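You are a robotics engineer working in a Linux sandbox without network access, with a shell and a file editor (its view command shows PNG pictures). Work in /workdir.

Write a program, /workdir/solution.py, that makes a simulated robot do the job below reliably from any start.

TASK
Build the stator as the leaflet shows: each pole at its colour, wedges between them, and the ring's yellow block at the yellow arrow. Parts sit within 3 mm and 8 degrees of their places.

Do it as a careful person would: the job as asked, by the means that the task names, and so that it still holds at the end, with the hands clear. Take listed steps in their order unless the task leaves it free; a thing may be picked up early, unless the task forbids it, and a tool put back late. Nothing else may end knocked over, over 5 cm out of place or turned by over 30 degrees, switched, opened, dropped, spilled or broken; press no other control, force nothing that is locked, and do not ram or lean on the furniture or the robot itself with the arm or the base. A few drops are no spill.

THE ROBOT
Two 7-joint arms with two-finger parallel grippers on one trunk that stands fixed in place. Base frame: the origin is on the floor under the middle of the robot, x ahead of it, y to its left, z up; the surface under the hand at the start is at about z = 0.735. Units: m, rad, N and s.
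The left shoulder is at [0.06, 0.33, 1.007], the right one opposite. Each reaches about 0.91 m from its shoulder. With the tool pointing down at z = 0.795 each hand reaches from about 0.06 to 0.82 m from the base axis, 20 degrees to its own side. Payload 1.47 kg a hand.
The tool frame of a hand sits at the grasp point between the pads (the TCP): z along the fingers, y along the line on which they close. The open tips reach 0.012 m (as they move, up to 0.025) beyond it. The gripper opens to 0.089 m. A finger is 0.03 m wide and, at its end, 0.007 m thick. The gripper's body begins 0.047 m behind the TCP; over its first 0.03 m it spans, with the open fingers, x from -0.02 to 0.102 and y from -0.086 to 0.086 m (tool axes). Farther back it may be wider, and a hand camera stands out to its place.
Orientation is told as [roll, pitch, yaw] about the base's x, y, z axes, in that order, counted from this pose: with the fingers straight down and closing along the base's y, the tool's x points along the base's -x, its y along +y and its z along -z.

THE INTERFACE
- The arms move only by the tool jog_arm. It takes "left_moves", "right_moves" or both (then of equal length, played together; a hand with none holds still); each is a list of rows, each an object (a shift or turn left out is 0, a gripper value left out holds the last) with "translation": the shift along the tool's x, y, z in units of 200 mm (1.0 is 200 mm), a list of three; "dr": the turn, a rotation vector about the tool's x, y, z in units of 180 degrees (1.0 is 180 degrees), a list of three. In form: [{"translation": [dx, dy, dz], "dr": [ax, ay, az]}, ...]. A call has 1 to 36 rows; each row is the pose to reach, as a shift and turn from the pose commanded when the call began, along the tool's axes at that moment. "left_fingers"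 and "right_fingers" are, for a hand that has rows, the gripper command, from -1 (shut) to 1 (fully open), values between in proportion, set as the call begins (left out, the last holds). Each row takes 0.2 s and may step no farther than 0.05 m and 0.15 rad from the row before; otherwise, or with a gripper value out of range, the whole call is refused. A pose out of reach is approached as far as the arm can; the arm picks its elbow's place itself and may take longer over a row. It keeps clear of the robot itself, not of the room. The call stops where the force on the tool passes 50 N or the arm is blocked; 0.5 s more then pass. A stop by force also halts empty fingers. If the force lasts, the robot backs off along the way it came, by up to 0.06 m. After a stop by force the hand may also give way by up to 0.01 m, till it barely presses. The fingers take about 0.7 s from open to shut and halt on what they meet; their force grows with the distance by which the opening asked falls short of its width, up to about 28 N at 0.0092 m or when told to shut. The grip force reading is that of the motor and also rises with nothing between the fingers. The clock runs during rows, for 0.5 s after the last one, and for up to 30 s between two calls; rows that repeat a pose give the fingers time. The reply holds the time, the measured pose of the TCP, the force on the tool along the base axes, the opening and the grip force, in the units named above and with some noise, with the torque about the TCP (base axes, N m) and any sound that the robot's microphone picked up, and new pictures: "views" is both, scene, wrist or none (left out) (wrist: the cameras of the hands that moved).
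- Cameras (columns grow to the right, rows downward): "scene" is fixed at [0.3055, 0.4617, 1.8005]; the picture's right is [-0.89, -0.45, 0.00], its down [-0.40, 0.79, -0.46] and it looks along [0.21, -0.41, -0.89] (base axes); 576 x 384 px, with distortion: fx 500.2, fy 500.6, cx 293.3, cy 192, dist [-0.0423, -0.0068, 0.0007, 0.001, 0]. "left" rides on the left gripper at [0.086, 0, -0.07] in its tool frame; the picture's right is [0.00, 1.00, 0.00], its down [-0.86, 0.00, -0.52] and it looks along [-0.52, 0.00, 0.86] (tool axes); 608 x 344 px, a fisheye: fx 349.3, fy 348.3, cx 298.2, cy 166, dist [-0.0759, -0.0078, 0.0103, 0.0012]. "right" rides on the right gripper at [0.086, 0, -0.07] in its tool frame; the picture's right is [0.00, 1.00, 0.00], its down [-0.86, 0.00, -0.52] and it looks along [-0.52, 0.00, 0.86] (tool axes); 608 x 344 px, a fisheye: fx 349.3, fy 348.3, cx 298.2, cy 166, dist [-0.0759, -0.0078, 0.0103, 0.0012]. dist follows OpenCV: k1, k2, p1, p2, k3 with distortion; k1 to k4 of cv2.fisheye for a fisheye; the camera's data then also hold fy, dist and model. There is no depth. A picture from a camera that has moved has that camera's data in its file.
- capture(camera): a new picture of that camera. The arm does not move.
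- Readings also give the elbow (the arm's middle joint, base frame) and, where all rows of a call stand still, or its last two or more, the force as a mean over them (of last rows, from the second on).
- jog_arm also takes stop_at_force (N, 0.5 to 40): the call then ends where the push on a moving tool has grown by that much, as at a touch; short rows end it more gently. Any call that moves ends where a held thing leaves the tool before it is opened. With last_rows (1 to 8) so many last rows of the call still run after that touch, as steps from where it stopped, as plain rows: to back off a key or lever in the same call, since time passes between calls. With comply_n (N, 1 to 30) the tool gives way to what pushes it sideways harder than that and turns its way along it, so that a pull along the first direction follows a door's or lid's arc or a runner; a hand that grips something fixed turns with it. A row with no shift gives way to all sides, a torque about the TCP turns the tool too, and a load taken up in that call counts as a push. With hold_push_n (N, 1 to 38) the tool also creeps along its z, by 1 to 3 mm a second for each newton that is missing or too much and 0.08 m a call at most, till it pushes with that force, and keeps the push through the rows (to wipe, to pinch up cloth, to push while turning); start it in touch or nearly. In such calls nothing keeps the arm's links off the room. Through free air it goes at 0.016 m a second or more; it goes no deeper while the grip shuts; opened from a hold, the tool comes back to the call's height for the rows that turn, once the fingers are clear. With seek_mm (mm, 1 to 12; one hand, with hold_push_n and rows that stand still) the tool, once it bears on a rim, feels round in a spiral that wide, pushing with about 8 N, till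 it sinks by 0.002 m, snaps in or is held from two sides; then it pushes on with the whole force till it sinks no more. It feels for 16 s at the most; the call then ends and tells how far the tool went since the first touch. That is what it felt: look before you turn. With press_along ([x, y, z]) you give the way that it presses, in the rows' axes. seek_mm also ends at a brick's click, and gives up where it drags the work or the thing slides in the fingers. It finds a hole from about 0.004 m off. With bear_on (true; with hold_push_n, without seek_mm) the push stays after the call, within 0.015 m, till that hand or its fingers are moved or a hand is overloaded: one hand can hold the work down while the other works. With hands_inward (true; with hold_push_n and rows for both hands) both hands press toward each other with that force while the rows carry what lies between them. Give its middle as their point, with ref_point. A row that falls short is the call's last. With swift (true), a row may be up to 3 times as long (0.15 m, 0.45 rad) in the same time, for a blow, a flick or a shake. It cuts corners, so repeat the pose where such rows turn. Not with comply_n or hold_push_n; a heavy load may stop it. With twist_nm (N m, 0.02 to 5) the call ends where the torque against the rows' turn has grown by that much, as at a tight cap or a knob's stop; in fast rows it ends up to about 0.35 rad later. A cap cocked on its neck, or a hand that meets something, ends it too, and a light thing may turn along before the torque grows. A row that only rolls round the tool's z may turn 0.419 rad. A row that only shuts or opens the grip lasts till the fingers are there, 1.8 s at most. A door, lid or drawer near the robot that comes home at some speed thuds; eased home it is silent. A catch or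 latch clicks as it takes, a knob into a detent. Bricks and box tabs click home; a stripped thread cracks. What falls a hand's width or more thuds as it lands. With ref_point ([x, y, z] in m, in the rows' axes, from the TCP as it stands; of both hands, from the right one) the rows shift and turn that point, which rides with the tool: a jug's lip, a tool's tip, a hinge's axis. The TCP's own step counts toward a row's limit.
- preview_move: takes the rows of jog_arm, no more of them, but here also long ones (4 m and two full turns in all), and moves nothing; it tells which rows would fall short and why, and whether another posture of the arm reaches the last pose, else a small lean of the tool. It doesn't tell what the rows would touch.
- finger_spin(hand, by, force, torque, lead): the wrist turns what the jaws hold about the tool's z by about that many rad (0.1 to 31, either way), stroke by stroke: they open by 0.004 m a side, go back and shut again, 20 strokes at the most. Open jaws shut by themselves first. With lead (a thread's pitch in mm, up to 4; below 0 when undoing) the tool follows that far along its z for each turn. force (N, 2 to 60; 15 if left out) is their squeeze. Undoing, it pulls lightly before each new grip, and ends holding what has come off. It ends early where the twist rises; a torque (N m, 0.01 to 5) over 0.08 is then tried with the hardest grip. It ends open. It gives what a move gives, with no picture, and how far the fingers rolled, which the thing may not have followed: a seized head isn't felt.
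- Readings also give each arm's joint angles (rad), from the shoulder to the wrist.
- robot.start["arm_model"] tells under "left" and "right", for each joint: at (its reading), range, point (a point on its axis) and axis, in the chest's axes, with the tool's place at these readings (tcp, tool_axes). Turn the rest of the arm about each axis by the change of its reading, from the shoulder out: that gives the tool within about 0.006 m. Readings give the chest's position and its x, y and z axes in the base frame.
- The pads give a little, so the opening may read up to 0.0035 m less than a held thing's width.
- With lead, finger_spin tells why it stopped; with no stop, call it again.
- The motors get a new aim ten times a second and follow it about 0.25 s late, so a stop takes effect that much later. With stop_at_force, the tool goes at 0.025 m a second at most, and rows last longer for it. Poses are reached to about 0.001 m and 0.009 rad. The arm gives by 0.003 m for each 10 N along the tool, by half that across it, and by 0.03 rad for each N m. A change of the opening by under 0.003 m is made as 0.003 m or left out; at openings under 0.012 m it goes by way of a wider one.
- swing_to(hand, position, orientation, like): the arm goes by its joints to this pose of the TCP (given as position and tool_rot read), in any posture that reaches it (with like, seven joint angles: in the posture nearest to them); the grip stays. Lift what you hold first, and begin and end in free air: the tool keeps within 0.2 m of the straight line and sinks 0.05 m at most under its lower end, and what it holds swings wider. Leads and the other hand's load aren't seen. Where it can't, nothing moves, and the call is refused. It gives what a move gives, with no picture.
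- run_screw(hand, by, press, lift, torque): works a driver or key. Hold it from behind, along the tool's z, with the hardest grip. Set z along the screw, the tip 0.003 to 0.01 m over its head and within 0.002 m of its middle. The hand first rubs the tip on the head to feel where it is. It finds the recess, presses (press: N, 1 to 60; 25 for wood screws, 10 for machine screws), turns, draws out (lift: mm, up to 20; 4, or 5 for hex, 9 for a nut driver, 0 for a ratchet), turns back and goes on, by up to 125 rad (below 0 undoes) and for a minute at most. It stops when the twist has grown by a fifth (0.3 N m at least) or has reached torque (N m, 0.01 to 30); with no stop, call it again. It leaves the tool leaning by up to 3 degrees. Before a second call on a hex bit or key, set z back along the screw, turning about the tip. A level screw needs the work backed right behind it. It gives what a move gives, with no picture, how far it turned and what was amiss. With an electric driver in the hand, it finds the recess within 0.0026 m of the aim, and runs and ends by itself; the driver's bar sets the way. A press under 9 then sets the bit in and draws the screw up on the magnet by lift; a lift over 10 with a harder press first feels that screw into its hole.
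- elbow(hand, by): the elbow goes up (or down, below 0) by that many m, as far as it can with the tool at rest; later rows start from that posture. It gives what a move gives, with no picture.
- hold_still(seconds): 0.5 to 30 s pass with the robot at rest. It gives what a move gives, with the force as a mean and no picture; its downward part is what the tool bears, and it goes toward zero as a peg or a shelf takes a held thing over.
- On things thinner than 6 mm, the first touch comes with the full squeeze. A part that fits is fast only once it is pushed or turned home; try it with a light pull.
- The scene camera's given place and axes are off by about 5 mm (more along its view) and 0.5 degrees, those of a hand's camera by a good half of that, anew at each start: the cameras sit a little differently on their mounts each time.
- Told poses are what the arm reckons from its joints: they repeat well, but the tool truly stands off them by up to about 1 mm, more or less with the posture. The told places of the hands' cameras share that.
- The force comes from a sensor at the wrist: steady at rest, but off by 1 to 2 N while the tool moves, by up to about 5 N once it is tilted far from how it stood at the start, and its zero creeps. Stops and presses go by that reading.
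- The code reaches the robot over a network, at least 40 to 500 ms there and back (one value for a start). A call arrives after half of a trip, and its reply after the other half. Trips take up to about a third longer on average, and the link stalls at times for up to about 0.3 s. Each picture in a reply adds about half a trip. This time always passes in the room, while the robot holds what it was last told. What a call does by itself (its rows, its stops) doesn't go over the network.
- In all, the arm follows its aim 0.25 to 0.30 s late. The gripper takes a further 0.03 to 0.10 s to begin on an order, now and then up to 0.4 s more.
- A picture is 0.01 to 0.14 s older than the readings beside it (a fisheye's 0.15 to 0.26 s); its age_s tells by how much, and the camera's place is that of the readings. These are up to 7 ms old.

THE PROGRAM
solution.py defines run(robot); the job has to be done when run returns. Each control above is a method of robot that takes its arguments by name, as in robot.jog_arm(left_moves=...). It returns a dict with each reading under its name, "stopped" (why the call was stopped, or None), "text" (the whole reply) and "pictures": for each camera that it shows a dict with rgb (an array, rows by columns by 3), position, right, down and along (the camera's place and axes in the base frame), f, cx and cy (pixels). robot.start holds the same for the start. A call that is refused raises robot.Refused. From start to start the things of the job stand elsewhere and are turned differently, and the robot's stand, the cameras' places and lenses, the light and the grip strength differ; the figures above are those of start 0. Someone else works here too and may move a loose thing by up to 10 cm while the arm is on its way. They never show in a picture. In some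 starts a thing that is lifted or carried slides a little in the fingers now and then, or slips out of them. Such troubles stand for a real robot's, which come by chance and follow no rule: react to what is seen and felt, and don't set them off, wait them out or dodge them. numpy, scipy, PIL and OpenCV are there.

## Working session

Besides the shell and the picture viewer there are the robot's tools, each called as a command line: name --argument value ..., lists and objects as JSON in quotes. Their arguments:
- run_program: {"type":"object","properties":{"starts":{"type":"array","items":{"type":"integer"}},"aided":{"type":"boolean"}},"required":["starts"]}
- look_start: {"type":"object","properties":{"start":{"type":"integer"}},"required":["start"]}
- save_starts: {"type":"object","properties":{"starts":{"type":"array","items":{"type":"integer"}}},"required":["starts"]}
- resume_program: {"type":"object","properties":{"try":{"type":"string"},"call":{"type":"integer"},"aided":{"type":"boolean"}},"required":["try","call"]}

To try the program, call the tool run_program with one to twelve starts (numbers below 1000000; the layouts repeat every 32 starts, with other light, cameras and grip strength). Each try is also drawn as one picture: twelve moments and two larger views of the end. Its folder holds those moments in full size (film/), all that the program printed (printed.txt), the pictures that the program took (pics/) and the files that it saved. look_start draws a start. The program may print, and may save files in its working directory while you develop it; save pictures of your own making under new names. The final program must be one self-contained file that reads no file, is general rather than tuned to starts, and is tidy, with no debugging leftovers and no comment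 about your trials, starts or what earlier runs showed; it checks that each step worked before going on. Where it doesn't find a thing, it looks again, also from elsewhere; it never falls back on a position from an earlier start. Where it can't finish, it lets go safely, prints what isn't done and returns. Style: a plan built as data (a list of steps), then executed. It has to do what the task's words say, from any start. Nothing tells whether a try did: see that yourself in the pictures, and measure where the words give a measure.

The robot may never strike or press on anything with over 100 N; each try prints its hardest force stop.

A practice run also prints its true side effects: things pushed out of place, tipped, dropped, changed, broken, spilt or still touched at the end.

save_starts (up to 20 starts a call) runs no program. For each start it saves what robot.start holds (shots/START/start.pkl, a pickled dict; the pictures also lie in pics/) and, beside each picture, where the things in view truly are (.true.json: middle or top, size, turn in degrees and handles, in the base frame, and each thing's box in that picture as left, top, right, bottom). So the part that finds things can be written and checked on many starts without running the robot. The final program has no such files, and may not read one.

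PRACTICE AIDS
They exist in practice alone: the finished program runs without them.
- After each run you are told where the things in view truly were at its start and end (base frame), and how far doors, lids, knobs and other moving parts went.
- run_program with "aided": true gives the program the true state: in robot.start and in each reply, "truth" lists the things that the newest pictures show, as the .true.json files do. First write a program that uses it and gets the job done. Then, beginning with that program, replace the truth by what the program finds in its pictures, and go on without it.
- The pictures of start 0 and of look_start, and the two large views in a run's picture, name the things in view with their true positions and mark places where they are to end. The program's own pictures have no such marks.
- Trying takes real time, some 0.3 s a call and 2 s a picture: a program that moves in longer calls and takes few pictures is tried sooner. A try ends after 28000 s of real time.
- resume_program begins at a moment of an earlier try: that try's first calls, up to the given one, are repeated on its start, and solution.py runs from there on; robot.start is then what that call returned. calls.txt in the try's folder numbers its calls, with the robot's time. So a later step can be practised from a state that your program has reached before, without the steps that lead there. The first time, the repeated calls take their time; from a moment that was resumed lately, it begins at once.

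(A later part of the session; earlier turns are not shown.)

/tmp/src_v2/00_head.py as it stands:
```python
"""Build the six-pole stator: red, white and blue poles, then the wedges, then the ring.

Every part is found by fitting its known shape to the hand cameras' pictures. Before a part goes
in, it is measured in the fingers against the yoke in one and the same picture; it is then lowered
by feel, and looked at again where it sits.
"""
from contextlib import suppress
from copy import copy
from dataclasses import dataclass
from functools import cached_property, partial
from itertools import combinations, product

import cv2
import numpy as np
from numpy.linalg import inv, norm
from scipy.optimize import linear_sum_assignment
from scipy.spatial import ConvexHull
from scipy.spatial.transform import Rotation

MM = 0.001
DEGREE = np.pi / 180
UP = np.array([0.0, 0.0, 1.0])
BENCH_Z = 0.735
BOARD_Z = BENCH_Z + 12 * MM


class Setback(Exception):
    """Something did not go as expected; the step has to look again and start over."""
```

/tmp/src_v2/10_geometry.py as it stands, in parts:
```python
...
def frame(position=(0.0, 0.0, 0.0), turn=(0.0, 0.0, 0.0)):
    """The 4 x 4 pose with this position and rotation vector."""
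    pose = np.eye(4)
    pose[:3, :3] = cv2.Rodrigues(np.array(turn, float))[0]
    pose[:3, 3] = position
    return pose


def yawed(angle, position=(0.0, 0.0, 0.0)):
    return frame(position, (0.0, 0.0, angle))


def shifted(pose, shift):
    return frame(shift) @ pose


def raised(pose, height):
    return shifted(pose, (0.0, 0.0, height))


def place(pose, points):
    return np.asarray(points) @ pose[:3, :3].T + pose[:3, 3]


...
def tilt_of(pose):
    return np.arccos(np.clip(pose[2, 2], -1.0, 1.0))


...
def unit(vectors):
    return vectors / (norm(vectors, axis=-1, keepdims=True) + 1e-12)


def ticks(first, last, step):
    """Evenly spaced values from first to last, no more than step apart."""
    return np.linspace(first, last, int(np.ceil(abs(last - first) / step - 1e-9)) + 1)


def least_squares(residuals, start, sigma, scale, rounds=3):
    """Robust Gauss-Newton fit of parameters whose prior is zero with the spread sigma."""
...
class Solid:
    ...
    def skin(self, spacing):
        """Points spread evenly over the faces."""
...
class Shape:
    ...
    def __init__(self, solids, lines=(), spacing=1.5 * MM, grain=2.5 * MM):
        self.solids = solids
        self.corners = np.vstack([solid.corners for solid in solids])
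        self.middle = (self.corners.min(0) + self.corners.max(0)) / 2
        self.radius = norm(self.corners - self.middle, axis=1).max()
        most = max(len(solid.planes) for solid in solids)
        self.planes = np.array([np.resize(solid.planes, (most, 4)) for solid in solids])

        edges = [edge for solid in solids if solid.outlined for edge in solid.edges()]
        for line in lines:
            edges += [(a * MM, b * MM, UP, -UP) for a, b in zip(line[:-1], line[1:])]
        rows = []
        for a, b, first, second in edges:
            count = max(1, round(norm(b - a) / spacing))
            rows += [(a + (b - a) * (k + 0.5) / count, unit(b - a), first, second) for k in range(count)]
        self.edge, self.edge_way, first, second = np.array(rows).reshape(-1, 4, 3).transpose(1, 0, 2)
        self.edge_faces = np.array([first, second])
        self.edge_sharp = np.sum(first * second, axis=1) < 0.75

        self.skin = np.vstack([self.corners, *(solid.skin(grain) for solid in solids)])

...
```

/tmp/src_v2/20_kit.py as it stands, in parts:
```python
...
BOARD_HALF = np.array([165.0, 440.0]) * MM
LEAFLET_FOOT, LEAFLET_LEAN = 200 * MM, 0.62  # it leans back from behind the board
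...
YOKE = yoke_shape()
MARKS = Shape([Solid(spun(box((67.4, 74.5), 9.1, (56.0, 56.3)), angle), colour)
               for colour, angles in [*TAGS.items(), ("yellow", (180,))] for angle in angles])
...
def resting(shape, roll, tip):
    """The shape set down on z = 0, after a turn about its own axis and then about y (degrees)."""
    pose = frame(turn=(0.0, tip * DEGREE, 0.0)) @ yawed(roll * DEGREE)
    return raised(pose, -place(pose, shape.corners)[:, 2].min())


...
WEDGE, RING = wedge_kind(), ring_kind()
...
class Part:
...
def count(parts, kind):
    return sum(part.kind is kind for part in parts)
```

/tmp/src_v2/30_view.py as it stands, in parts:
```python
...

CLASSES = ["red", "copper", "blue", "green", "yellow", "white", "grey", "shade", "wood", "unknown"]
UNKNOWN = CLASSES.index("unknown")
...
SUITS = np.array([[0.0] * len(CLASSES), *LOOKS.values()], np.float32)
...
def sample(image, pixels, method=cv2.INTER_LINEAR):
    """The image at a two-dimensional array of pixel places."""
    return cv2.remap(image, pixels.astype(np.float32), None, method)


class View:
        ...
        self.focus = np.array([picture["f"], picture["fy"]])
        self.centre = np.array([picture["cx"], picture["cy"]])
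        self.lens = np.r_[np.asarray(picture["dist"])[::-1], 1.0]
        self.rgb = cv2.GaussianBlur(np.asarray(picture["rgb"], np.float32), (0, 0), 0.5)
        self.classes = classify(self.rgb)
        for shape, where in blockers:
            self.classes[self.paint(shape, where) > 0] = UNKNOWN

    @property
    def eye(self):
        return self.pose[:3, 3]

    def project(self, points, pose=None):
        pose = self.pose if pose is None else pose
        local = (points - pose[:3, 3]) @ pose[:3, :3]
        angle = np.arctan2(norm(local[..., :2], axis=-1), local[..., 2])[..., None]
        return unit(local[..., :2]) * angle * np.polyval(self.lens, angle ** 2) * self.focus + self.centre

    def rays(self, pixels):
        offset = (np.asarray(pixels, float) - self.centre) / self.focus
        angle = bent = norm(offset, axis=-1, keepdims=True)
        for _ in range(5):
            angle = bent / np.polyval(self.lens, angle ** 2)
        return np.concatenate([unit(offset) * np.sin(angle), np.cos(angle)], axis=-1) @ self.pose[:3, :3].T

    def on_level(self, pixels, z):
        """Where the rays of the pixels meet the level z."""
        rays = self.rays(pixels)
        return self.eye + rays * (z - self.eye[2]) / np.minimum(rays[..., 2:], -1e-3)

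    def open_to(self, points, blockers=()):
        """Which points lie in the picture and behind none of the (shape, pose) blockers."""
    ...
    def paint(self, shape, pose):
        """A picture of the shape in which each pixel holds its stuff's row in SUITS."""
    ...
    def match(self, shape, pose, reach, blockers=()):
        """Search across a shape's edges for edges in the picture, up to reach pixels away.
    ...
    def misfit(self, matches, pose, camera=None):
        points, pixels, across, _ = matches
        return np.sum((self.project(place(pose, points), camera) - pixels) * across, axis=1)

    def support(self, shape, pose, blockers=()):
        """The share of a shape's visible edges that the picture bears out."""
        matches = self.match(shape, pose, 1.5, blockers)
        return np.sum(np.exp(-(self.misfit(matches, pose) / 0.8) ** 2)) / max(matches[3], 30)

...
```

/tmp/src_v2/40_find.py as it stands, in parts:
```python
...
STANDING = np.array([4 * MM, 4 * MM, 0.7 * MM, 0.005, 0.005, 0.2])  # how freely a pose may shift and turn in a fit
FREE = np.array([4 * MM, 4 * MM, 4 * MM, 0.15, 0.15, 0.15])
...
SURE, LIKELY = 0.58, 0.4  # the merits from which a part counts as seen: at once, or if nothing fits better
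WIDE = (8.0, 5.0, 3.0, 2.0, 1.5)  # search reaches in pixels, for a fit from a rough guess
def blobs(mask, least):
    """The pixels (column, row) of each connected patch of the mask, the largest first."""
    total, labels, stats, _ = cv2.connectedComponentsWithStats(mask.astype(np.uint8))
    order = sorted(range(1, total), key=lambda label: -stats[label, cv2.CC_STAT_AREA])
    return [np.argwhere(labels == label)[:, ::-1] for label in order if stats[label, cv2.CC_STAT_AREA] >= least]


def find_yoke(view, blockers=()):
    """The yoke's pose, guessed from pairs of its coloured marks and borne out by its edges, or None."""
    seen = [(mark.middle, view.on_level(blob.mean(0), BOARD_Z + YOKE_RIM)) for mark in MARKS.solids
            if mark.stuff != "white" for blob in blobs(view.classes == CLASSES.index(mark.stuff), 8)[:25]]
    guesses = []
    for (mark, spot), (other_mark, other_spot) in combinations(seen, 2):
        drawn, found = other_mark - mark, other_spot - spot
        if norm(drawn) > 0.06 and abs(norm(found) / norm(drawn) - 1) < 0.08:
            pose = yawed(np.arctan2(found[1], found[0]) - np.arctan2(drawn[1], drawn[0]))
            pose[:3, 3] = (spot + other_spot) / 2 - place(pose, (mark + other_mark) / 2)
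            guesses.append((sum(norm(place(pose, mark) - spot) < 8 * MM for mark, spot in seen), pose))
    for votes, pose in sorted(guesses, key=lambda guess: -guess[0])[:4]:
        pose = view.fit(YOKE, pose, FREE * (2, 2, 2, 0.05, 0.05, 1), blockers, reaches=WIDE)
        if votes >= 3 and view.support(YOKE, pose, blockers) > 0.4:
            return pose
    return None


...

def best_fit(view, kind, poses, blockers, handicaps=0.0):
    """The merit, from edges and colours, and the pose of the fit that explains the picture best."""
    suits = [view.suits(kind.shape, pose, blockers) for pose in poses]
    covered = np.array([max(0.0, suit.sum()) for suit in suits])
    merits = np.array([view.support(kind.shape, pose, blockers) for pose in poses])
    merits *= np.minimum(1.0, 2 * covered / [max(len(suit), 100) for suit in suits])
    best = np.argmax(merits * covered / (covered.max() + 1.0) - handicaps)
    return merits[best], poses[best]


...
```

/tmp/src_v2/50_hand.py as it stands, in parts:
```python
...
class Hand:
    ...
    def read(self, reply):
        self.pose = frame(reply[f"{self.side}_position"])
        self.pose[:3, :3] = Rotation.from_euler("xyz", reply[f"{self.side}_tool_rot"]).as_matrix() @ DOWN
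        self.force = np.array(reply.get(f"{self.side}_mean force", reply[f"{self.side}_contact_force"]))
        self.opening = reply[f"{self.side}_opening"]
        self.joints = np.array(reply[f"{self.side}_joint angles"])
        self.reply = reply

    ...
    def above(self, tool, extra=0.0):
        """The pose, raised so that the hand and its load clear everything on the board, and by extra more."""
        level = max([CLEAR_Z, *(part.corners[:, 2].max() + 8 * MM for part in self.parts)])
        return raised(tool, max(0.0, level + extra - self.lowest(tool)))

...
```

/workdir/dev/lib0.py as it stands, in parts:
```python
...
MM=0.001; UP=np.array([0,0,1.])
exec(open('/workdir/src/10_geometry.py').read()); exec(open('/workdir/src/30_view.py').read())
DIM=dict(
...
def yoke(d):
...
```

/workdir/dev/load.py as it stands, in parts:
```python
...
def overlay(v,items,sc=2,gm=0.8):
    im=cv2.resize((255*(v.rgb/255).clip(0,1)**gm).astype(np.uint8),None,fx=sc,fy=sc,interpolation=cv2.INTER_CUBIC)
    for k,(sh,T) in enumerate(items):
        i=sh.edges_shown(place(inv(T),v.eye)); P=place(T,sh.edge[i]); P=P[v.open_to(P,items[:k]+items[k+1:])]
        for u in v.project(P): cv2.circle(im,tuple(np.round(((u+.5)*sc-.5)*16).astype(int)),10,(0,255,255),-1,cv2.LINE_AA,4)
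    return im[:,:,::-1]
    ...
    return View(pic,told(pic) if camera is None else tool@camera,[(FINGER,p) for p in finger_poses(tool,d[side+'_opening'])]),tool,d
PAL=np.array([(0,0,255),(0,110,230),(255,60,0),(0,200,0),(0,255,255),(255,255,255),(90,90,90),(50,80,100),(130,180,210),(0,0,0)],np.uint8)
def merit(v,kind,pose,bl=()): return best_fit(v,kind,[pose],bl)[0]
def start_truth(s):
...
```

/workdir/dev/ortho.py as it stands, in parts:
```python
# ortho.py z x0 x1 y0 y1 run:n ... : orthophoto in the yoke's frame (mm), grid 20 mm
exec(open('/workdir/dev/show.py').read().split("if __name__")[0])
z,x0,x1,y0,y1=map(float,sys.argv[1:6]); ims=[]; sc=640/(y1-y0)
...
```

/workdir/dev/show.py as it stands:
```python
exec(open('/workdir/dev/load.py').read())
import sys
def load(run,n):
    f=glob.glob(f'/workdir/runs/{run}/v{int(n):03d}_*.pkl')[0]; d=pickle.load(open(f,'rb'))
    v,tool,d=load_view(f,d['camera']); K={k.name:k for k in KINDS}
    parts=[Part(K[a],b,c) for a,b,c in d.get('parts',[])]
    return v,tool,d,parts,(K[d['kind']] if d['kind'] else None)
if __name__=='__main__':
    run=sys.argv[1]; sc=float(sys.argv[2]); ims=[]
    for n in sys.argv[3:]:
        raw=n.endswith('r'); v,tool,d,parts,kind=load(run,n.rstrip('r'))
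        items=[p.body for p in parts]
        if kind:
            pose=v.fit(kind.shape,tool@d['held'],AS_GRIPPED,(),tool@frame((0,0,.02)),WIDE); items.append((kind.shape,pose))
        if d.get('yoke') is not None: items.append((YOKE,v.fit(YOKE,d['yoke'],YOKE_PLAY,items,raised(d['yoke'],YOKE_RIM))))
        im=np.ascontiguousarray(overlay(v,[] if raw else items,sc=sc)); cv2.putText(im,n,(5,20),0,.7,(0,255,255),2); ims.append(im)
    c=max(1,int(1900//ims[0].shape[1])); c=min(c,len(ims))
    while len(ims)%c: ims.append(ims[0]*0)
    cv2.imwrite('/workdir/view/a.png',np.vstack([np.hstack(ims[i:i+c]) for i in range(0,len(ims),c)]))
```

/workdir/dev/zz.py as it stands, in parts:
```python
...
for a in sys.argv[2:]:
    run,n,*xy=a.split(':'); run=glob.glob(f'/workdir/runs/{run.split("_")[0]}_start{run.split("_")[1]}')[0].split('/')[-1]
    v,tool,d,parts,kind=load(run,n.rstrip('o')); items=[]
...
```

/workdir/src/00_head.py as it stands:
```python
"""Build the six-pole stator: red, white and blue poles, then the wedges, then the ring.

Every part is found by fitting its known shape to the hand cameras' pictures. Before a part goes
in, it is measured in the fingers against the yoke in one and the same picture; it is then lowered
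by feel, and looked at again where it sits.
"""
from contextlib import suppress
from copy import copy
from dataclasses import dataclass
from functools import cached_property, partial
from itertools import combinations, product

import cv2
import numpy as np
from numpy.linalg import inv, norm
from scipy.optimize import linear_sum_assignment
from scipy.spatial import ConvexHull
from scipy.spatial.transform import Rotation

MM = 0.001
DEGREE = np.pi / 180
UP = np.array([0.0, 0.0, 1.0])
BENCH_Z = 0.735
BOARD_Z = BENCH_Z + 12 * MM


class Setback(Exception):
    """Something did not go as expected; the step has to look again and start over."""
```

View /workdir/view/a.png

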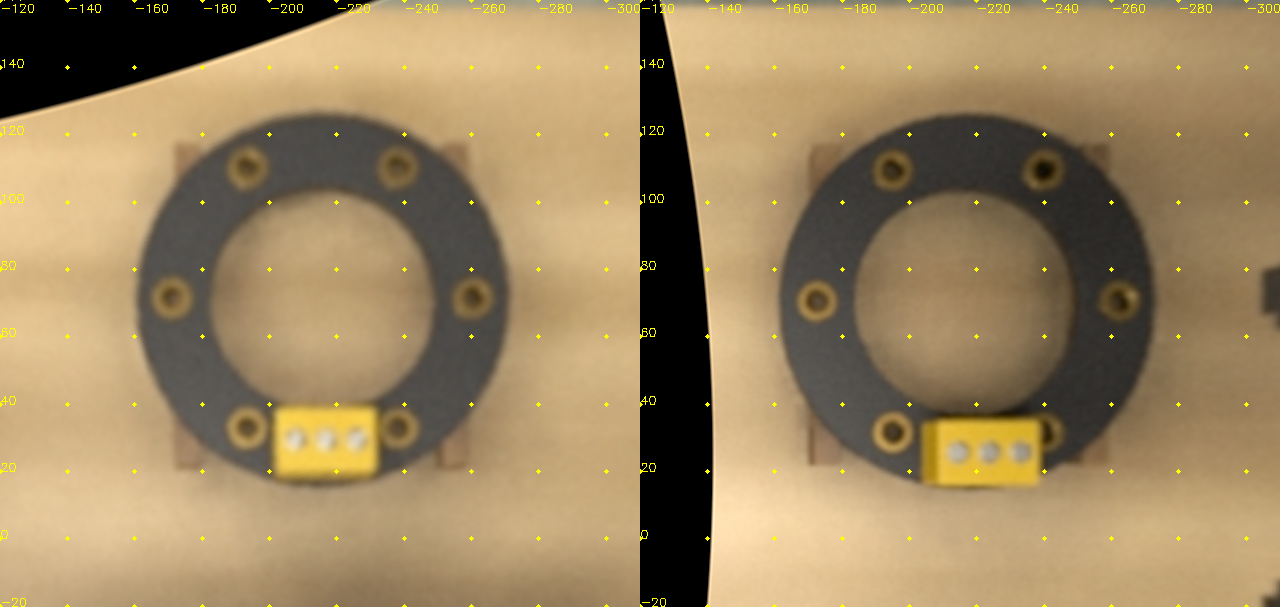

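```bash
cd /workdir && python3 - <<'P'
p='src/30_view.py'; s=open(p).read()
i=s.index('    def support(self')
s=s[:i].rstrip()+'''


def support(views, shape, pose, blockers=()):
    """The share of a shape's visible edges that the views bear out."""
    matches = [view.match(shape, pose, 1.5, blockers) for view in views]
    misfits = np.concatenate([view.misfit(found, pose) for view, found in zip(views, matches)])
    return np.sum(np.exp(-(misfits / 0.8) ** 2)) / max(sum(found[3] for found in matches), 30 * len(views))


def fit(views, shape, pose, sigma, blockers=(), pivot=None, reaches=(5.0, 3.0, 2.0, 1.5)):
    """Refine a pose by the edges in the views; sigma is how far it may shift and turn in the frame pivot."""
    pivot = frame(pose[:3, 3]) if pivot is None else pivot
    local = inv(pivot) @ pose
    x = np.zeros(6)

    def moved(change):
        return pivot @ frame(change[:3], change[3:]) @ local

    def misfits(change):
        return np.concatenate([view.misfit(found, moved(change)) for view, found in zip(views, matches)])

    for reach in reaches:
        matches = [view.match(shape, moved(x), reach, blockers) for view in views]
        if sum(len(found[0]) for found in matches) < 12:
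            break
        x = least_squares(misfits, x, sigma, 0.6 * reach)
    return moved(x)
'''
open(p,'w').write(s)

p='src/40_find.py'; s=open(p).read()
s=s.replace('view.fit(YOKE, pose,','fit([view], YOKE, pose,').replace('view.support(YOKE, pose,','support([view], YOKE, pose,')
i=s.index('def best_fit(')
s=s[:i]+'''def best_fit(views, kind, poses, blockers, handicaps=0.0):
    """The merit, from edges and colours, and the pose of the fit that explains the views best."""
    suits = [np.concatenate([view.suits(kind.shape, pose, blockers) for view in views]) for pose in poses]
    covered = np.array([max(0.0, suit.sum()) for suit in suits])
    merits = np.array([support(views, kind.shape, pose, blockers) for pose in poses])
    merits *= np.minimum(1.0, 2 * covered / [max(len(suit), 100) for suit in suits])
    best = np.argmax(merits * covered / (covered.max() + 1.0) - handicaps)
    return merits[best], poses[best]


def refine(views, kind, guesses, blockers):
    """The merit and pose of a loose part, fitted from rough guesses; one view can't tell how high it lies."""
    fits = []
    for guess in guesses:
        pivot = frame(place(guess, kind.shape.middle))
        fits.append(fit(views, kind.shape, guess, STANDING, blockers, pivot, WIDE[1:]))
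        if len(views) > 1:
            fits.append(fit(views, kind.shape, fits[-1], FREE, blockers, pivot, WIDE))
    return best_fit(views, kind, fits, blockers, np.resize([0.0, 0.04][:len(views)], len(fits))) if fits else (0.0, None)


def well_seen(views, part, blockers):
    """Whether the views would show most of the part, from steeply enough above."""
    points = place(part.pose, part.kind.shape.skin[::15])
    return all(unit(view.eye - part.middle)[2] > 0.7 and view.open_to(points, blockers).mean() > 0.65 for view in views)


class Search:
    """A search for missing parts: in one view for those that stand on the board, in a pair of views for all."""

    def __init__(self, views, yoke, parts):
        self.views, self.view, self.yoke, self.parts = views, views[0], yoke, parts
        self.classes = [view.classes.copy() for view in views]
        self.grain = (self.view.eye[2] - BOARD_Z) / self.view.focus[0]  # a pixel's width on the board
        for shape, pose in [(MARKS, yoke), *(part.body for part in parts)]:
            self.explain(shape, pose)

    def explain(self, shape, pose):
        """Strike out the colours that this thing accounts for."""
        for view, classes in zip(self.views, self.classes):
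            painted = view.paint(shape, pose)
            own = np.flatnonzero(SUITS[np.unique(painted), :CLASSES.index("grey")].max(0) > 0)
            classes[(cv2.dilate(painted, np.ones((5, 5), np.uint8)) > 0) & np.isin(classes, own)] = UNKNOWN

    def wanted(self, kind):
        return count(self.parts, kind) < len(kind.seats)

    def patches(self, kind, stuffs):
        """The unexplained patches of these stuffs on and near the board, while the kind is short of a part."""
        mask = np.isin(self.classes[0], [CLASSES.index(stuff) for stuff in stuffs if stuff in kind.shape.stuffs])
        for patch in blobs(mask, 40 * (MM / self.grain) ** 2):
            spot = self.view.on_level(patch.mean(0), BOARD_Z + 0.03)
            x, y, _ = place(inv(self.yoke), spot)
            if (self.wanted(kind) and x < LEAFLET_FOOT + 0.02 and np.all(np.abs((x, y)) < BOARD_HALF + 0.15)
                    and unit(self.view.eye - spot)[2] > 0.68
                    and np.mean(self.classes[0][patch[:, 1], patch[:, 0]] != UNKNOWN) > 0.5):
                yield patch

    def leads(self):
        """Spots at which the colours hint at a missing part."""
        return [self.view.on_level(patch.mean(0), BOARD_Z + 0.03)
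                for kind in KINDS for patch in list(self.patches(kind, (kind.colour, "copper")))[:2]]

    def level_of(self, patch):
        """The level at which the patch lies, from where its colours show in the second view."""
        patch = patch[::1 + len(patch) // 200]
        levels = ticks(BENCH_Z, BOARD_Z + 0.13, 3 * MM)
        pixels = self.views[1].project(np.array([self.view.on_level(patch, level) for level in levels]))
        agreeing = np.mean(sample(self.classes[1], pixels, cv2.INTER_NEAREST) == self.classes[0][patch[:, 1], patch[:, 0]], 1)
        return levels[agreeing >= 0.9 * agreeing.max()].mean()

    def colour_matches(self, kind, poses):
        """Those of the poses whose colours suit well once they are slid a little over the level, the best first."""
        view, padded, matches = self.view, np.pad(self.classes[0], 80, constant_values=UNKNOWN), []
        for pose in poses:
            painted = view.paint(kind.shape, pose)
            x, y, width, height = cv2.boundingRect(painted)
            painted = painted[y:y + height, x:x + width]
            anchor = place(pose, kind.telling)
            play = min(80, round(0.025 * view.focus[0] / norm(anchor - view.eye)))
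            around = padded[80 + y - play:80 + y + height + play, 80 + x - play:80 + x + width + play]
            scores = sum(cv2.matchTemplate(SUITS[row][around], (painted == row).astype(np.float32), cv2.TM_CCORR)
                         for row in np.unique(painted[painted > 0]))
            if width and scores.max() > 0.25 * np.count_nonzero(painted):
                pixel = view.project(anchor) + cv2.minMaxLoc(scores)[3] - play
                matches.append((scores.max(), shifted(pose, view.on_level(pixel, anchor[2]) - anchor)))
        return [pose for _, pose in sorted(matches, key=lambda match: -match[0])]

    def standing_at(self, kind, patch):
        """Rough poses of a part that stands on the board with its top at the patch."""
        rest = raised(kind.rests[0], self.yoke[2, 3])
        top = self.view.on_level(patch[norm(patch - patch.mean(0), axis=1).argmin()], place(rest, kind.telling)[2])
        poses = [yawed(yaw) @ rest for yaw in np.radians(range(0, 360, 15))]
        return self.colour_matches(kind, [shifted(pose, top - place(pose, kind.telling)) for pose in poses])[:8]

    def fallen_at(self, kind, patch, attitudes):
        """Rough poses of a part that shows the patch in one of the attitudes, at whatever height."""
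        spot = self.view.on_level(patch.mean(0), self.level_of(patch) - 8 * MM)
        poses = [yawed(yaw) @ attitude for attitude in attitudes for yaw in np.radians(range(0, 360, 20))]
        poses = self.colour_matches(kind, [shifted(pose, spot - place(pose, kind.tinted)) for pose in poses])[:30]
        scored = []
        for pose in poses:
            ray = unit(place(pose, kind.shape.middle) - self.view.eye)
            deeper = [shifted(pose, depth * ray) for depth in ticks(-0.03, 0.03, 5 * MM)]
            scores = [sum(SUITS[view.paint(kind.shape, pose), classes].sum()
                          for view, classes in zip(self.views, self.classes)) for pose in deeper]
            scored.append((max(scores), deeper[np.argmax(scores)]))
        return [pose for _, pose in sorted(scored, key=lambda pair: -pair[0])[:12]]

    def consider(self, kind, guesses, enough):
        """Add the part that fits best to the known ones if its merit is enough."""
        blockers = [(YOKE, self.yoke), *(part.body for part in self.parts)]
        merit, pose = refine(self.views, kind, guesses, blockers)
        if DEBUG: print(kind.name, len(guesses), enough, round(merit, 2), pose is not None and ((Part(kind, pose).middle * 1000).round(), round(np.degrees(tilt_of(pose)))))
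        if merit > enough and (len(self.views) > 1 or well_seen(self.views, Part(kind, pose), blockers[:1])):
            self.parts.append(Part(kind, pose))
            self.explain(kind.shape, pose)

    def run(self):
        for kind in KINDS:
            for patch in self.patches(kind, [kind.colour]):
                self.consider(kind, self.standing_at(kind, patch), SURE)
        if len(self.views) > 1:
            for kind in KINDS:
                for patch in islice(self.patches(kind, (kind.colour, "copper")), 3):
                    self.consider(kind, self.fallen_at(kind, patch, kind.rests), SURE)
            for kind in KINDS:
                for patch in islice(self.patches(kind, (kind.colour, "copper")), 2):
                    self.consider(kind, self.fallen_at(kind, patch, kind.tumbles), LIKELY)


DEBUG = 0
'''
open(p,'w').write(s)

p='src/00_head.py'; s=open(p).read()
s=s.replace('combinations, product','combinations, islice, product'); open(p,'w').write(s)
p='src/10_geometry.py'; s=open(p).read()
s=s.replace('''        self.solids = solids
''','''        self.solids = solids
        self.stuffs = {solid.stuff for solid in solids}
'''); open(p,'w').write(s)
p='src/20_kit.py'; s=open(p).read()
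s=s.replace('''    @property
    def release(self):''','''    @property
    def tinted(self):
        """The middle of all pieces that have the part's colour."""
        return np.mean([solid.middle for solid in self.shape.solids if solid.stuff == self.colour], axis=0)

    @property
    def tumbles(self):
        """Attitudes that come near to any in which the part may be propped up, but for its yaw."""
        tips = range(10, 180 // len(self.twins) + 1, 20)
        return [resting(self.shape, roll, tip) for tip in tips for roll in ticks(0, 360, 30 / np.sin(tip * DEGREE))[1:]]

    @property
    def release(self):''')
open(p,'w').write(s)
p='dev/load.py'; s=open(p).read()
s=s.replace('best_fit(v,kind','best_fit([v],kind'); open(p,'w').write(s)
p='dev/show.py'; s=open(p).read()
s=s.replace('v.fit(','fit([v],'); open(p,'w').write(s)
P
cat > dev/ts.py <<'P'
# ts.py run:n,m ... : stereo search with what was known at view n (parts near the yoke or tilted are dropped)
exec(open('/workdir/dev/show.py').read().split("if __name__")[0])
DEBUG=1; ims=[]
for a in sys.argv[1:]:
    run,ns=a.split(':'); run=f'{run.split("_")[0]}_start{run.split("_")[1]}'; L=[load(run,n) for n in ns.split(',')]
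    views=[l[0] for l in L]; yoke=L[0][2]['yoke']
    parts=[p for p in L[0][3] if p.seat is not None or (tilt_of(p.pose)<0.1 and norm((p.middle-yoke[:3,3])[:2])>0.1 and abs(p.pose[2,3]-BOARD_Z)<0.012)]
    n=len(parts); t=time.time(); print('--',a,'base',(norm(views[0].eye-views[1].eye)*1000).round(),'missing',[k.name for k in KINDS if count(parts,k)<len(k.seats)])
    S=Search(views,yoke,parts); S.run(); print('t',round(time.time()-t,1))
    c=parts[n].middle if len(parts)>n else yoke[:3,3]+(0,0,.05); size=300
    for v in views:
        u=v.project(c); r=0.07*350/norm(c-v.eye); sc=3
        im=np.ascontiguousarray(overlay(v,[p.body for p in parts[n:]],sc=sc)); M=np.array([[size/(2*r*sc),0,0],[0,size/(2*r*sc),0]]); M[:,2]=size/2-M[0,0]*u*sc
        im=cv2.warpAffine(im,M,(size,size),flags=cv2.INTER_AREA); cv2.putText(im,a,(5,20),0,.5,(0,255,255),1); ims.append(im)
c=min(len(ims),6)
while len(ims)%c: ims.append(ims[0]*0)
cv2.imwrite('/workdir/view/a.png',np.vstack([np.hstack(ims[i:i+c]) for i in range(0,len(ims),c)]))
P
export OMP_NUM_THREADS=1; python3 - <<'P'
exec(open('/workdir/dev/show.py').read().split("if __name__")[0])
for run,ns in [('9',[8,9,10,11,12,27]),('23',[11,12,13,14,15,20]),('5',range(47,54)),('6',range(54,62)),('8',range(8,15)),('7',[24,25,26,27,50,51,52,86,87,88,89,90])]:
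    o=[]
    for n in ns:
        v,tool,d,parts,kind=load('012_start'+run,n); o.append(f"{n}{'L' if 'left' in d['pictures'] else 'R'}{(place(inv(d['yoke']),v.eye)*100).round().astype(int).tolist()}")
    print(run,' '.join(o).replace(', ',','))
P
```

```text
9 8L[-4,-2,30] 9L[-3,19,33] 10L[-3,-19,33] 11L[0,0,27] 12L[-15,-14,27] 27L[-4,4,31]
23 11R[-4,0,30] 12R[-3,19,33] 13R[-3,-19,33] 14R[0,0,26] 15R[-15,-14,26] 20L[-4,13,29]
5 47R[5,-9,20] 48R[-11,-21,27] 49R[2,4,30] 50R[-1,3,30] 51L[1,2,30] 52L[-2,4,30] 53L[-6,6,30]
6 54L[-6,27,27] 55R[-4,2,30] 56L[-3,19,33] 57R[-6,5,27] 58R[-10,4,30] 59R[-14,2,30] 60L[-5,6,27] 61L[-9,8,30]
8 8R[0,0,27] 9R[-3,-19,33] 10L[-8,9,23] 11L[-4,-2,30] 12L[-7,0,30] 13L[-10,2,30] 14L[-13,4,30]
7 24L[18,17,27] 25L[14,17,30] 26L[17,17,27] 27L[14,16,30] 50L[-4,2,30] 51L[-3,19,33] 52L[-7,19,30] 86L[-1,-16,28] 87L[-2,-16,30] 88L[0,-16,27] 89L[-2,-16,30] 90L[0,-16,27]
```

```bash
cd /workdir && export OMP_NUM_THREADS=1; python3 dev/ts.py 012_9:8,27 012_23:11,14 012_5:49,50 012_6:55,58 012_8:11,13 012_7:24,25 012_7:50,51 012_7:86,87 012_5:51,53
```

```text
-- 012_9:8,27 base 66.0 missing ['red pole']
red pole 8 0.58 0.19 (array([592., 164., 785.]), 0)
red pole 8 0.58 0.17 (array([605., 161., 785.]), 0)
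red pole 12 0.58 0.65 (array([599., 142., 840.]), 0)
t 4.5
-- 012_23:11,14 base 56.0 missing ['red pole']
red pole 8 0.58 0.26 (array([603., -59., 785.]), 0)
red pole 12 0.58 0.13 (array([622., -87., 871.]), 90)
red pole 12 0.4 0.17 (array([617., -84., 866.]), 70)
t 12.2
-- 012_5:49,50 base 35.0 missing ['wedge']
wedge 8 0.58 0.29 (array([607., -85., 779.]), 0)
wedge 12 0.58 0.38 (array([614., -75., 767.]), 90)
wedge 12 0.4 0.86 (array([613., -86., 791.]), 31)
t 5.0
-- 012_6:55,58 base 62.0 missing ['blue pole']
blue pole 8 0.58 0.23 (array([652., -43., 786.]), 3)
blue pole 8 0.58 0.26 (array([655., -51., 785.]), 0)
blue pole 12 0.58 0.17 (array([670., -76., 879.]), 90)
blue pole 12 0.4 0.18 (array([675., -74., 878.]), 110)
t 14.9
-- 012_8:11,13 base 76.0 missing ['red pole']
red pole 8 0.58 0.42 (array([633.,  20., 785.]), 0)
red pole 12 0.58 0.72 (array([638.,  20., 774.]), 89)
t 3.4
-- 012_7:24,25 base 46.0 missing ['red pole']
red pole 8 0.58 0.27 (array([815., 269., 784.]), 3)
red pole 5 0.58 0.07 (array([826., 264., 785.]), 0)
red pole 12 0.58 0.29 (array([830., 276., 792.]), 87)
red pole 12 0.58 0.32 (array([830., 275., 771.]), 91)
red pole 12 0.4 0.67 (array([822., 268., 763.]), 59)
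t 12.3
-- 012_7:50,51 base 171.0 missing ['blue pole']
blue pole 8 0.58 0.25 (array([611., 151., 785.]), 0)
blue pole 8 0.58 0.25 (array([611., 151., 785.]), 0)
blue pole 12 0.58 0.21 (array([620., 129., 862.]), 90)
blue pole 12 0.58 0.64 (array([606., 151., 843.]), 0)
t 8.1
-- 012_7:86,87 base 22.0 missing ['wedge']
wedge 8 0.58 0.31 (array([602., -52., 780.]), 0)
wedge 12 0.58 0.57 (array([640., -61., 795.]), 92)
wedge 12 0.4 0.63 (array([642., -61., 792.]), 63)
t 4.0
-- 012_5:51,53 base 79.0 missing ['wedge']
wedge 8 0.58 0.27 (array([619., -85., 775.]), 2)
wedge 12 0.58 0.37 (array([616., -72., 782.]), 90)
wedge 12 0.4 0.69 (array([614., -86., 791.]), 31)
t 5.0
```

View /workdir/view/a.png

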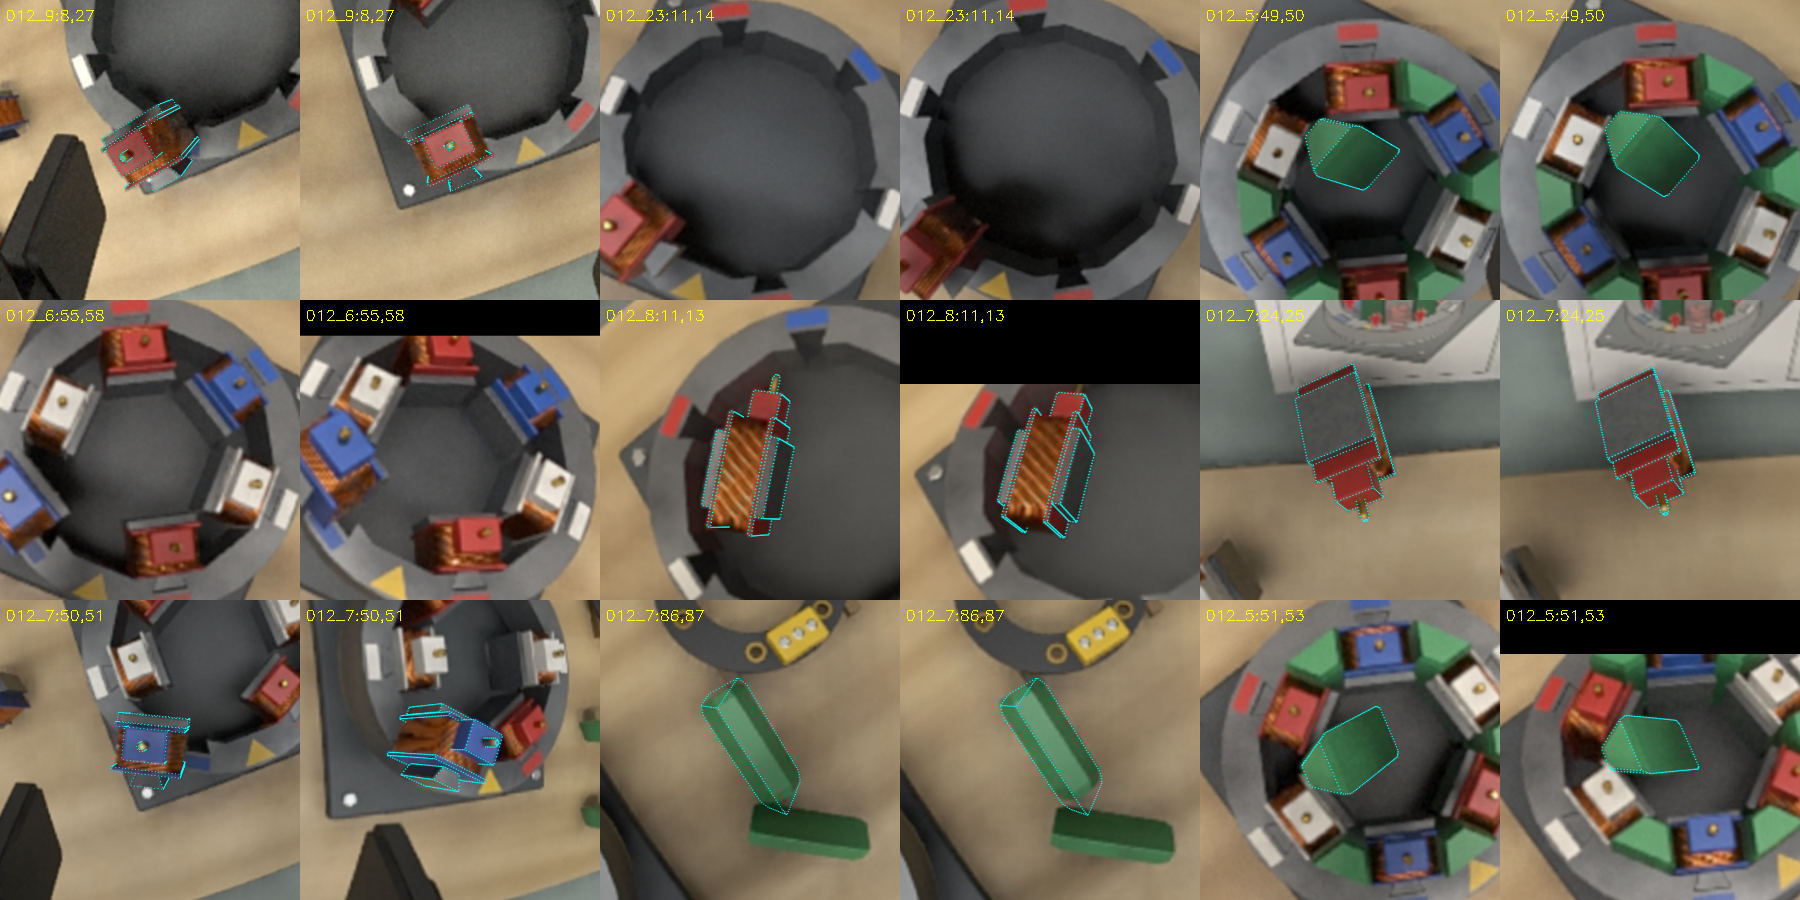

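```bash
cd /workdir && export OMP_NUM_THREADS=1; python3 - <<'P'
p='src/40_find.py'; s=open(p).read()
s=s.replace('''self.level_of(patch) - 8 * MM)
        poses = [yawed(yaw) @ attitude for attitude in attitudes for yaw in np.radians(range(0, 360, 20))]
        poses = self.colour_matches(kind, [shifted(pose, spot - place(pose, kind.tinted)) for pose in poses])[:30]
''','''self.level_of(patch))
        if DEBUG: print("   patch", len(patch), (spot * 1000).round())
        poses = []
        for attitude in attitudes:
            shown = place(attitude, kind.tinted)
            shown[2] += 0.6 * (place(attitude, kind.shape.corners)[:, 2].max() - shown[2])
            poses += [yawed(yaw, spot) @ shifted(attitude, -shown) for yaw in np.radians(range(0, 360, 20))]
        poses = self.colour_matches(kind, poses)[:30]
''')
open(p,'w').write(s)
P
python3 dev/ts.py 012_9:8,27 012_23:11,14 012_6:55,58 012_7:50,51 012_7:86,87
```

```text
-- 012_9:8,27 base 66.0 missing ['red pole']
red pole 8 0.58 0.19 (array([592., 164., 785.]), 0)
red pole 8 0.58 0.17 (array([605., 161., 785.]), 0)
   patch 1881 [602. 139. 856.]
red pole 12 0.58 0.67 (array([599., 141., 842.]), 0)
t 4.9
-- 012_23:11,14 base 56.0 missing ['red pole']
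red pole 8 0.58 0.26 (array([603., -59., 785.]), 0)
   patch 1931 [601. -71. 852.]
red pole 12 0.58 0.12 (array([622., -87., 871.]), 90)
   patch 1931 [601. -71. 852.]
red pole 12 0.4 0.15 (array([617., -84., 869.]), 70)
t 12.6
-- 012_6:55,58 base 62.0 missing ['blue pole']
blue pole 8 0.58 0.23 (array([652., -43., 786.]), 3)
blue pole 8 0.58 0.26 (array([655., -51., 785.]), 0)
   patch 1546 [657. -56. 859.]
blue pole 12 0.58 0.2 (array([670., -77., 877.]), 93)
   patch 1546 [657. -56. 859.]
blue pole 12 0.4 0.2 (array([673., -74., 875.]), 90)
t 15.8
-- 012_7:50,51 base 171.0 missing ['blue pole']
blue pole 8 0.58 0.25 (array([611., 151., 785.]), 0)
blue pole 8 0.58 0.25 (array([611., 151., 785.]), 0)
   patch 1430 [609. 148. 862.]
blue pole 12 0.58 0.22 (array([620., 129., 861.]), 90)
   patch 195 [598. 153. 856.]
blue pole 12 0.58 0.66 (array([606., 151., 843.]), 1)
t 8.5
-- 012_7:86,87 base 22.0 missing ['wedge']
wedge 8 0.58 0.31 (array([602., -52., 780.]), 0)
   patch 5348 [622. -63. 794.]
wedge 12 0.58 0.59 (array([641., -66., 795.]), 95)
   patch 2174 [589. -62. 773.]
wedge 12 0.4 0.86 (array([586., -61., 758.]), 89)
t 4.1
```

```bash
cd /workdir && export OMP_NUM_THREADS=1; python3 - <<'P'
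p='src/30_view.py'; s=open(p).read()
i=s.index('CLASSES = ['); j=s.index('SUITS =')
s=s[:i]+'''CLASSES = ["red", "copper", "blue", "green", "yellow", "white", "grey", "shade", "wood", "backdrop", "unknown"]
GREY, BACKDROP, UNKNOWN = map(CLASSES.index, ("grey", "backdrop", "unknown"))
LOOKS = {  # how well each class of pixel, in the order above, suits a stuff
    "red": [1.0, 0.3, -1.0, -1.0, -1.0, -1.0, -0.5, -0.5, -1.0, -0.7, 0.0],
    "blue": [-1.0, -0.3, 1.0, -1.0, -1.0, -1.0, 0.0, -0.2, -1.0, -0.4, 0.0],
    "white": [-1.0, -0.3, -1.0, -1.0, -1.0, 1.0, 0.45, 0.45, -0.4, -0.1, 0.0],
    "green": [-1.0, -1.0, -1.0, 1.0, -1.0, -1.0, -0.7, -0.5, -1.0, -0.7, 0.0],
    "yellow": [-1.0, 0.0, -1.0, -1.0, 1.0, 0.0, -0.5, -0.3, -0.5, -0.5, 0.0],
    "copper": [0.3, 1.0, -0.3, -1.0, 0.3, -0.5, -0.3, 0.0, -1.0, -0.5, 0.0],
    "steel": [-0.5, -0.5, -0.5, -1.0, -1.0, 0.2, 0.7, 0.5, -0.7, 0.0, 0.0],
    "brass": [0.0, 0.3, 0.0, 0.0, 0.3, 0.0, 0.0, 0.0, 0.0, 0.0, 0.0],
    "dark": [-1.0, -0.3, -0.5, -1.0, -0.3, -0.5, 0.7, 0.0, -1.0, 0.0, 0.0],
}
'''+s[j:]
open(p,'w').write(s)
p='src/40_find.py'; s=open(p).read()
s=s.replace('''        self.classes = [view.classes.copy() for view in views]
''','''        self.classes = [np.where((view.classes == GREY) & (view.paint(YOKE, yoke) > 0), BACKDROP, view.classes)
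                        for view in views]
''').replace(':CLASSES.index("grey")]',':GREY]')
open(p,'w').write(s)
p='dev/load.py'; s=open(p).read()
s=s.replace('(130,180,210),','(130,180,210),(60,60,60),'); open(p,'w').write(s)
P
python3 dev/ts.py 012_9:8,27 012_23:11,14 012_6:55,58 012_7:50,51 012_8:11,13 012_7:24,25 012_5:51,53
```

```text
-- 012_9:8,27 base 66.0 missing ['red pole']
red pole 8 0.58 0.35 (array([598., 155., 785.]), 4)
red pole 8 0.58 0.37 (array([598., 155., 785.]), 3)
   patch 1881 [602. 139. 856.]
red pole 10 0.58 0.66 (array([599., 141., 843.]), 0)
t 3.6
-- 012_23:11,14 base 56.0 missing ['red pole']
red pole 8 0.58 0.26 (array([603., -59., 785.]), 0)
   patch 1931 [601. -71. 852.]
red pole 11 0.58 0.71 (array([598., -72., 844.]), 0)
t 3.1
-- 012_6:55,58 base 62.0 missing ['blue pole']
blue pole 5 0.58 0.23 (array([652., -43., 786.]), 3)
blue pole 3 0.58 0.26 (array([655., -51., 785.]), 0)
   patch 1546 [657. -56. 859.]
blue pole 2 0.58 0.73 (array([655., -54., 842.]), 0)
t 1.8
-- 012_7:50,51 base 171.0 missing ['blue pole']
blue pole 6 0.58 0.25 (array([611., 151., 785.]), 0)
blue pole 4 0.58 0.16 (array([608., 154., 785.]), 0)
   patch 1430 [609. 148. 862.]
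blue pole 2 0.58 0.66 (array([606., 151., 843.]), 1)
t 2.1
-- 012_8:11,13 base 76.0 missing ['red pole']
red pole 6 0.58 0.33 (array([641.,  12., 785.]), 0)
   patch 2770 [632.  27. 784.]
red pole 12 0.58 0.7 (array([638.,  20., 774.]), 90)
t 3.1
-- 012_7:24,25 base 46.0 missing ['red pole']
red pole 8 0.58 0.27 (array([815., 269., 784.]), 3)
red pole 5 0.58 0.07 (array([826., 264., 785.]), 0)
   patch 1756 [814. 266. 776.]
red pole 12 0.58 0.28 (array([830., 275., 796.]), 86)
   patch 214 [857. 278. 753.]
red pole 12 0.58 0.32 (array([830., 273., 772.]), 90)
   patch 1756 [814. 266. 776.]
red pole 12 0.4 0.67 (array([822., 268., 764.]), 58)
t 12.9
-- 012_5:51,53 base 79.0 missing ['wedge']
wedge 8 0.58 0.27 (array([619., -85., 775.]), 2)
   patch 2096 [613. -84. 800.]
wedge 12 0.58 0.35 (array([615., -72., 785.]), 90)
   patch 2096 [613. -84. 800.]
wedge 12 0.4 0.68 (array([614., -86., 791.]), 31)
t 5.5
```

```bash
cd /workdir && export OMP_NUM_THREADS=1; python3 - <<'P'
exec(open('/workdir/dev/show.py').read().split("if __name__")[0])
ims=[]
for run,n in [('013_start126',52),('013_start126',54),('013_start126',55),('012_start7',88)]:
    v,tool,d,parts,kind=load(run,n)
    if kind: c=place(tool@d['held'],WEDGE.shape.middle)
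    else: c=min((p for p in parts if p.kind is WEDGE and tilt_of(p.pose)>.5),key=lambda p:norm(p.middle-v.eye)).middle
    u=v.project(c); r=0.045*350/norm(c-v.eye); size=480
    M=np.array([[size/(2*r),0,0],[0,size/(2*r),0]]); M[:,2]=size/2-M[0,0]*u
    im=np.asarray(d['pictures'][list(d['pictures'])[0]]['rgb'])[:,:,::-1]
    ims.append((255*(cv2.warpAffine(im,M,(size,size),flags=cv2.INTER_LANCZOS4)/255)**.7).astype(np.uint8))
cv2.imwrite('view/a.png',np.hstack(ims))
P
```

```text
(no output)
```

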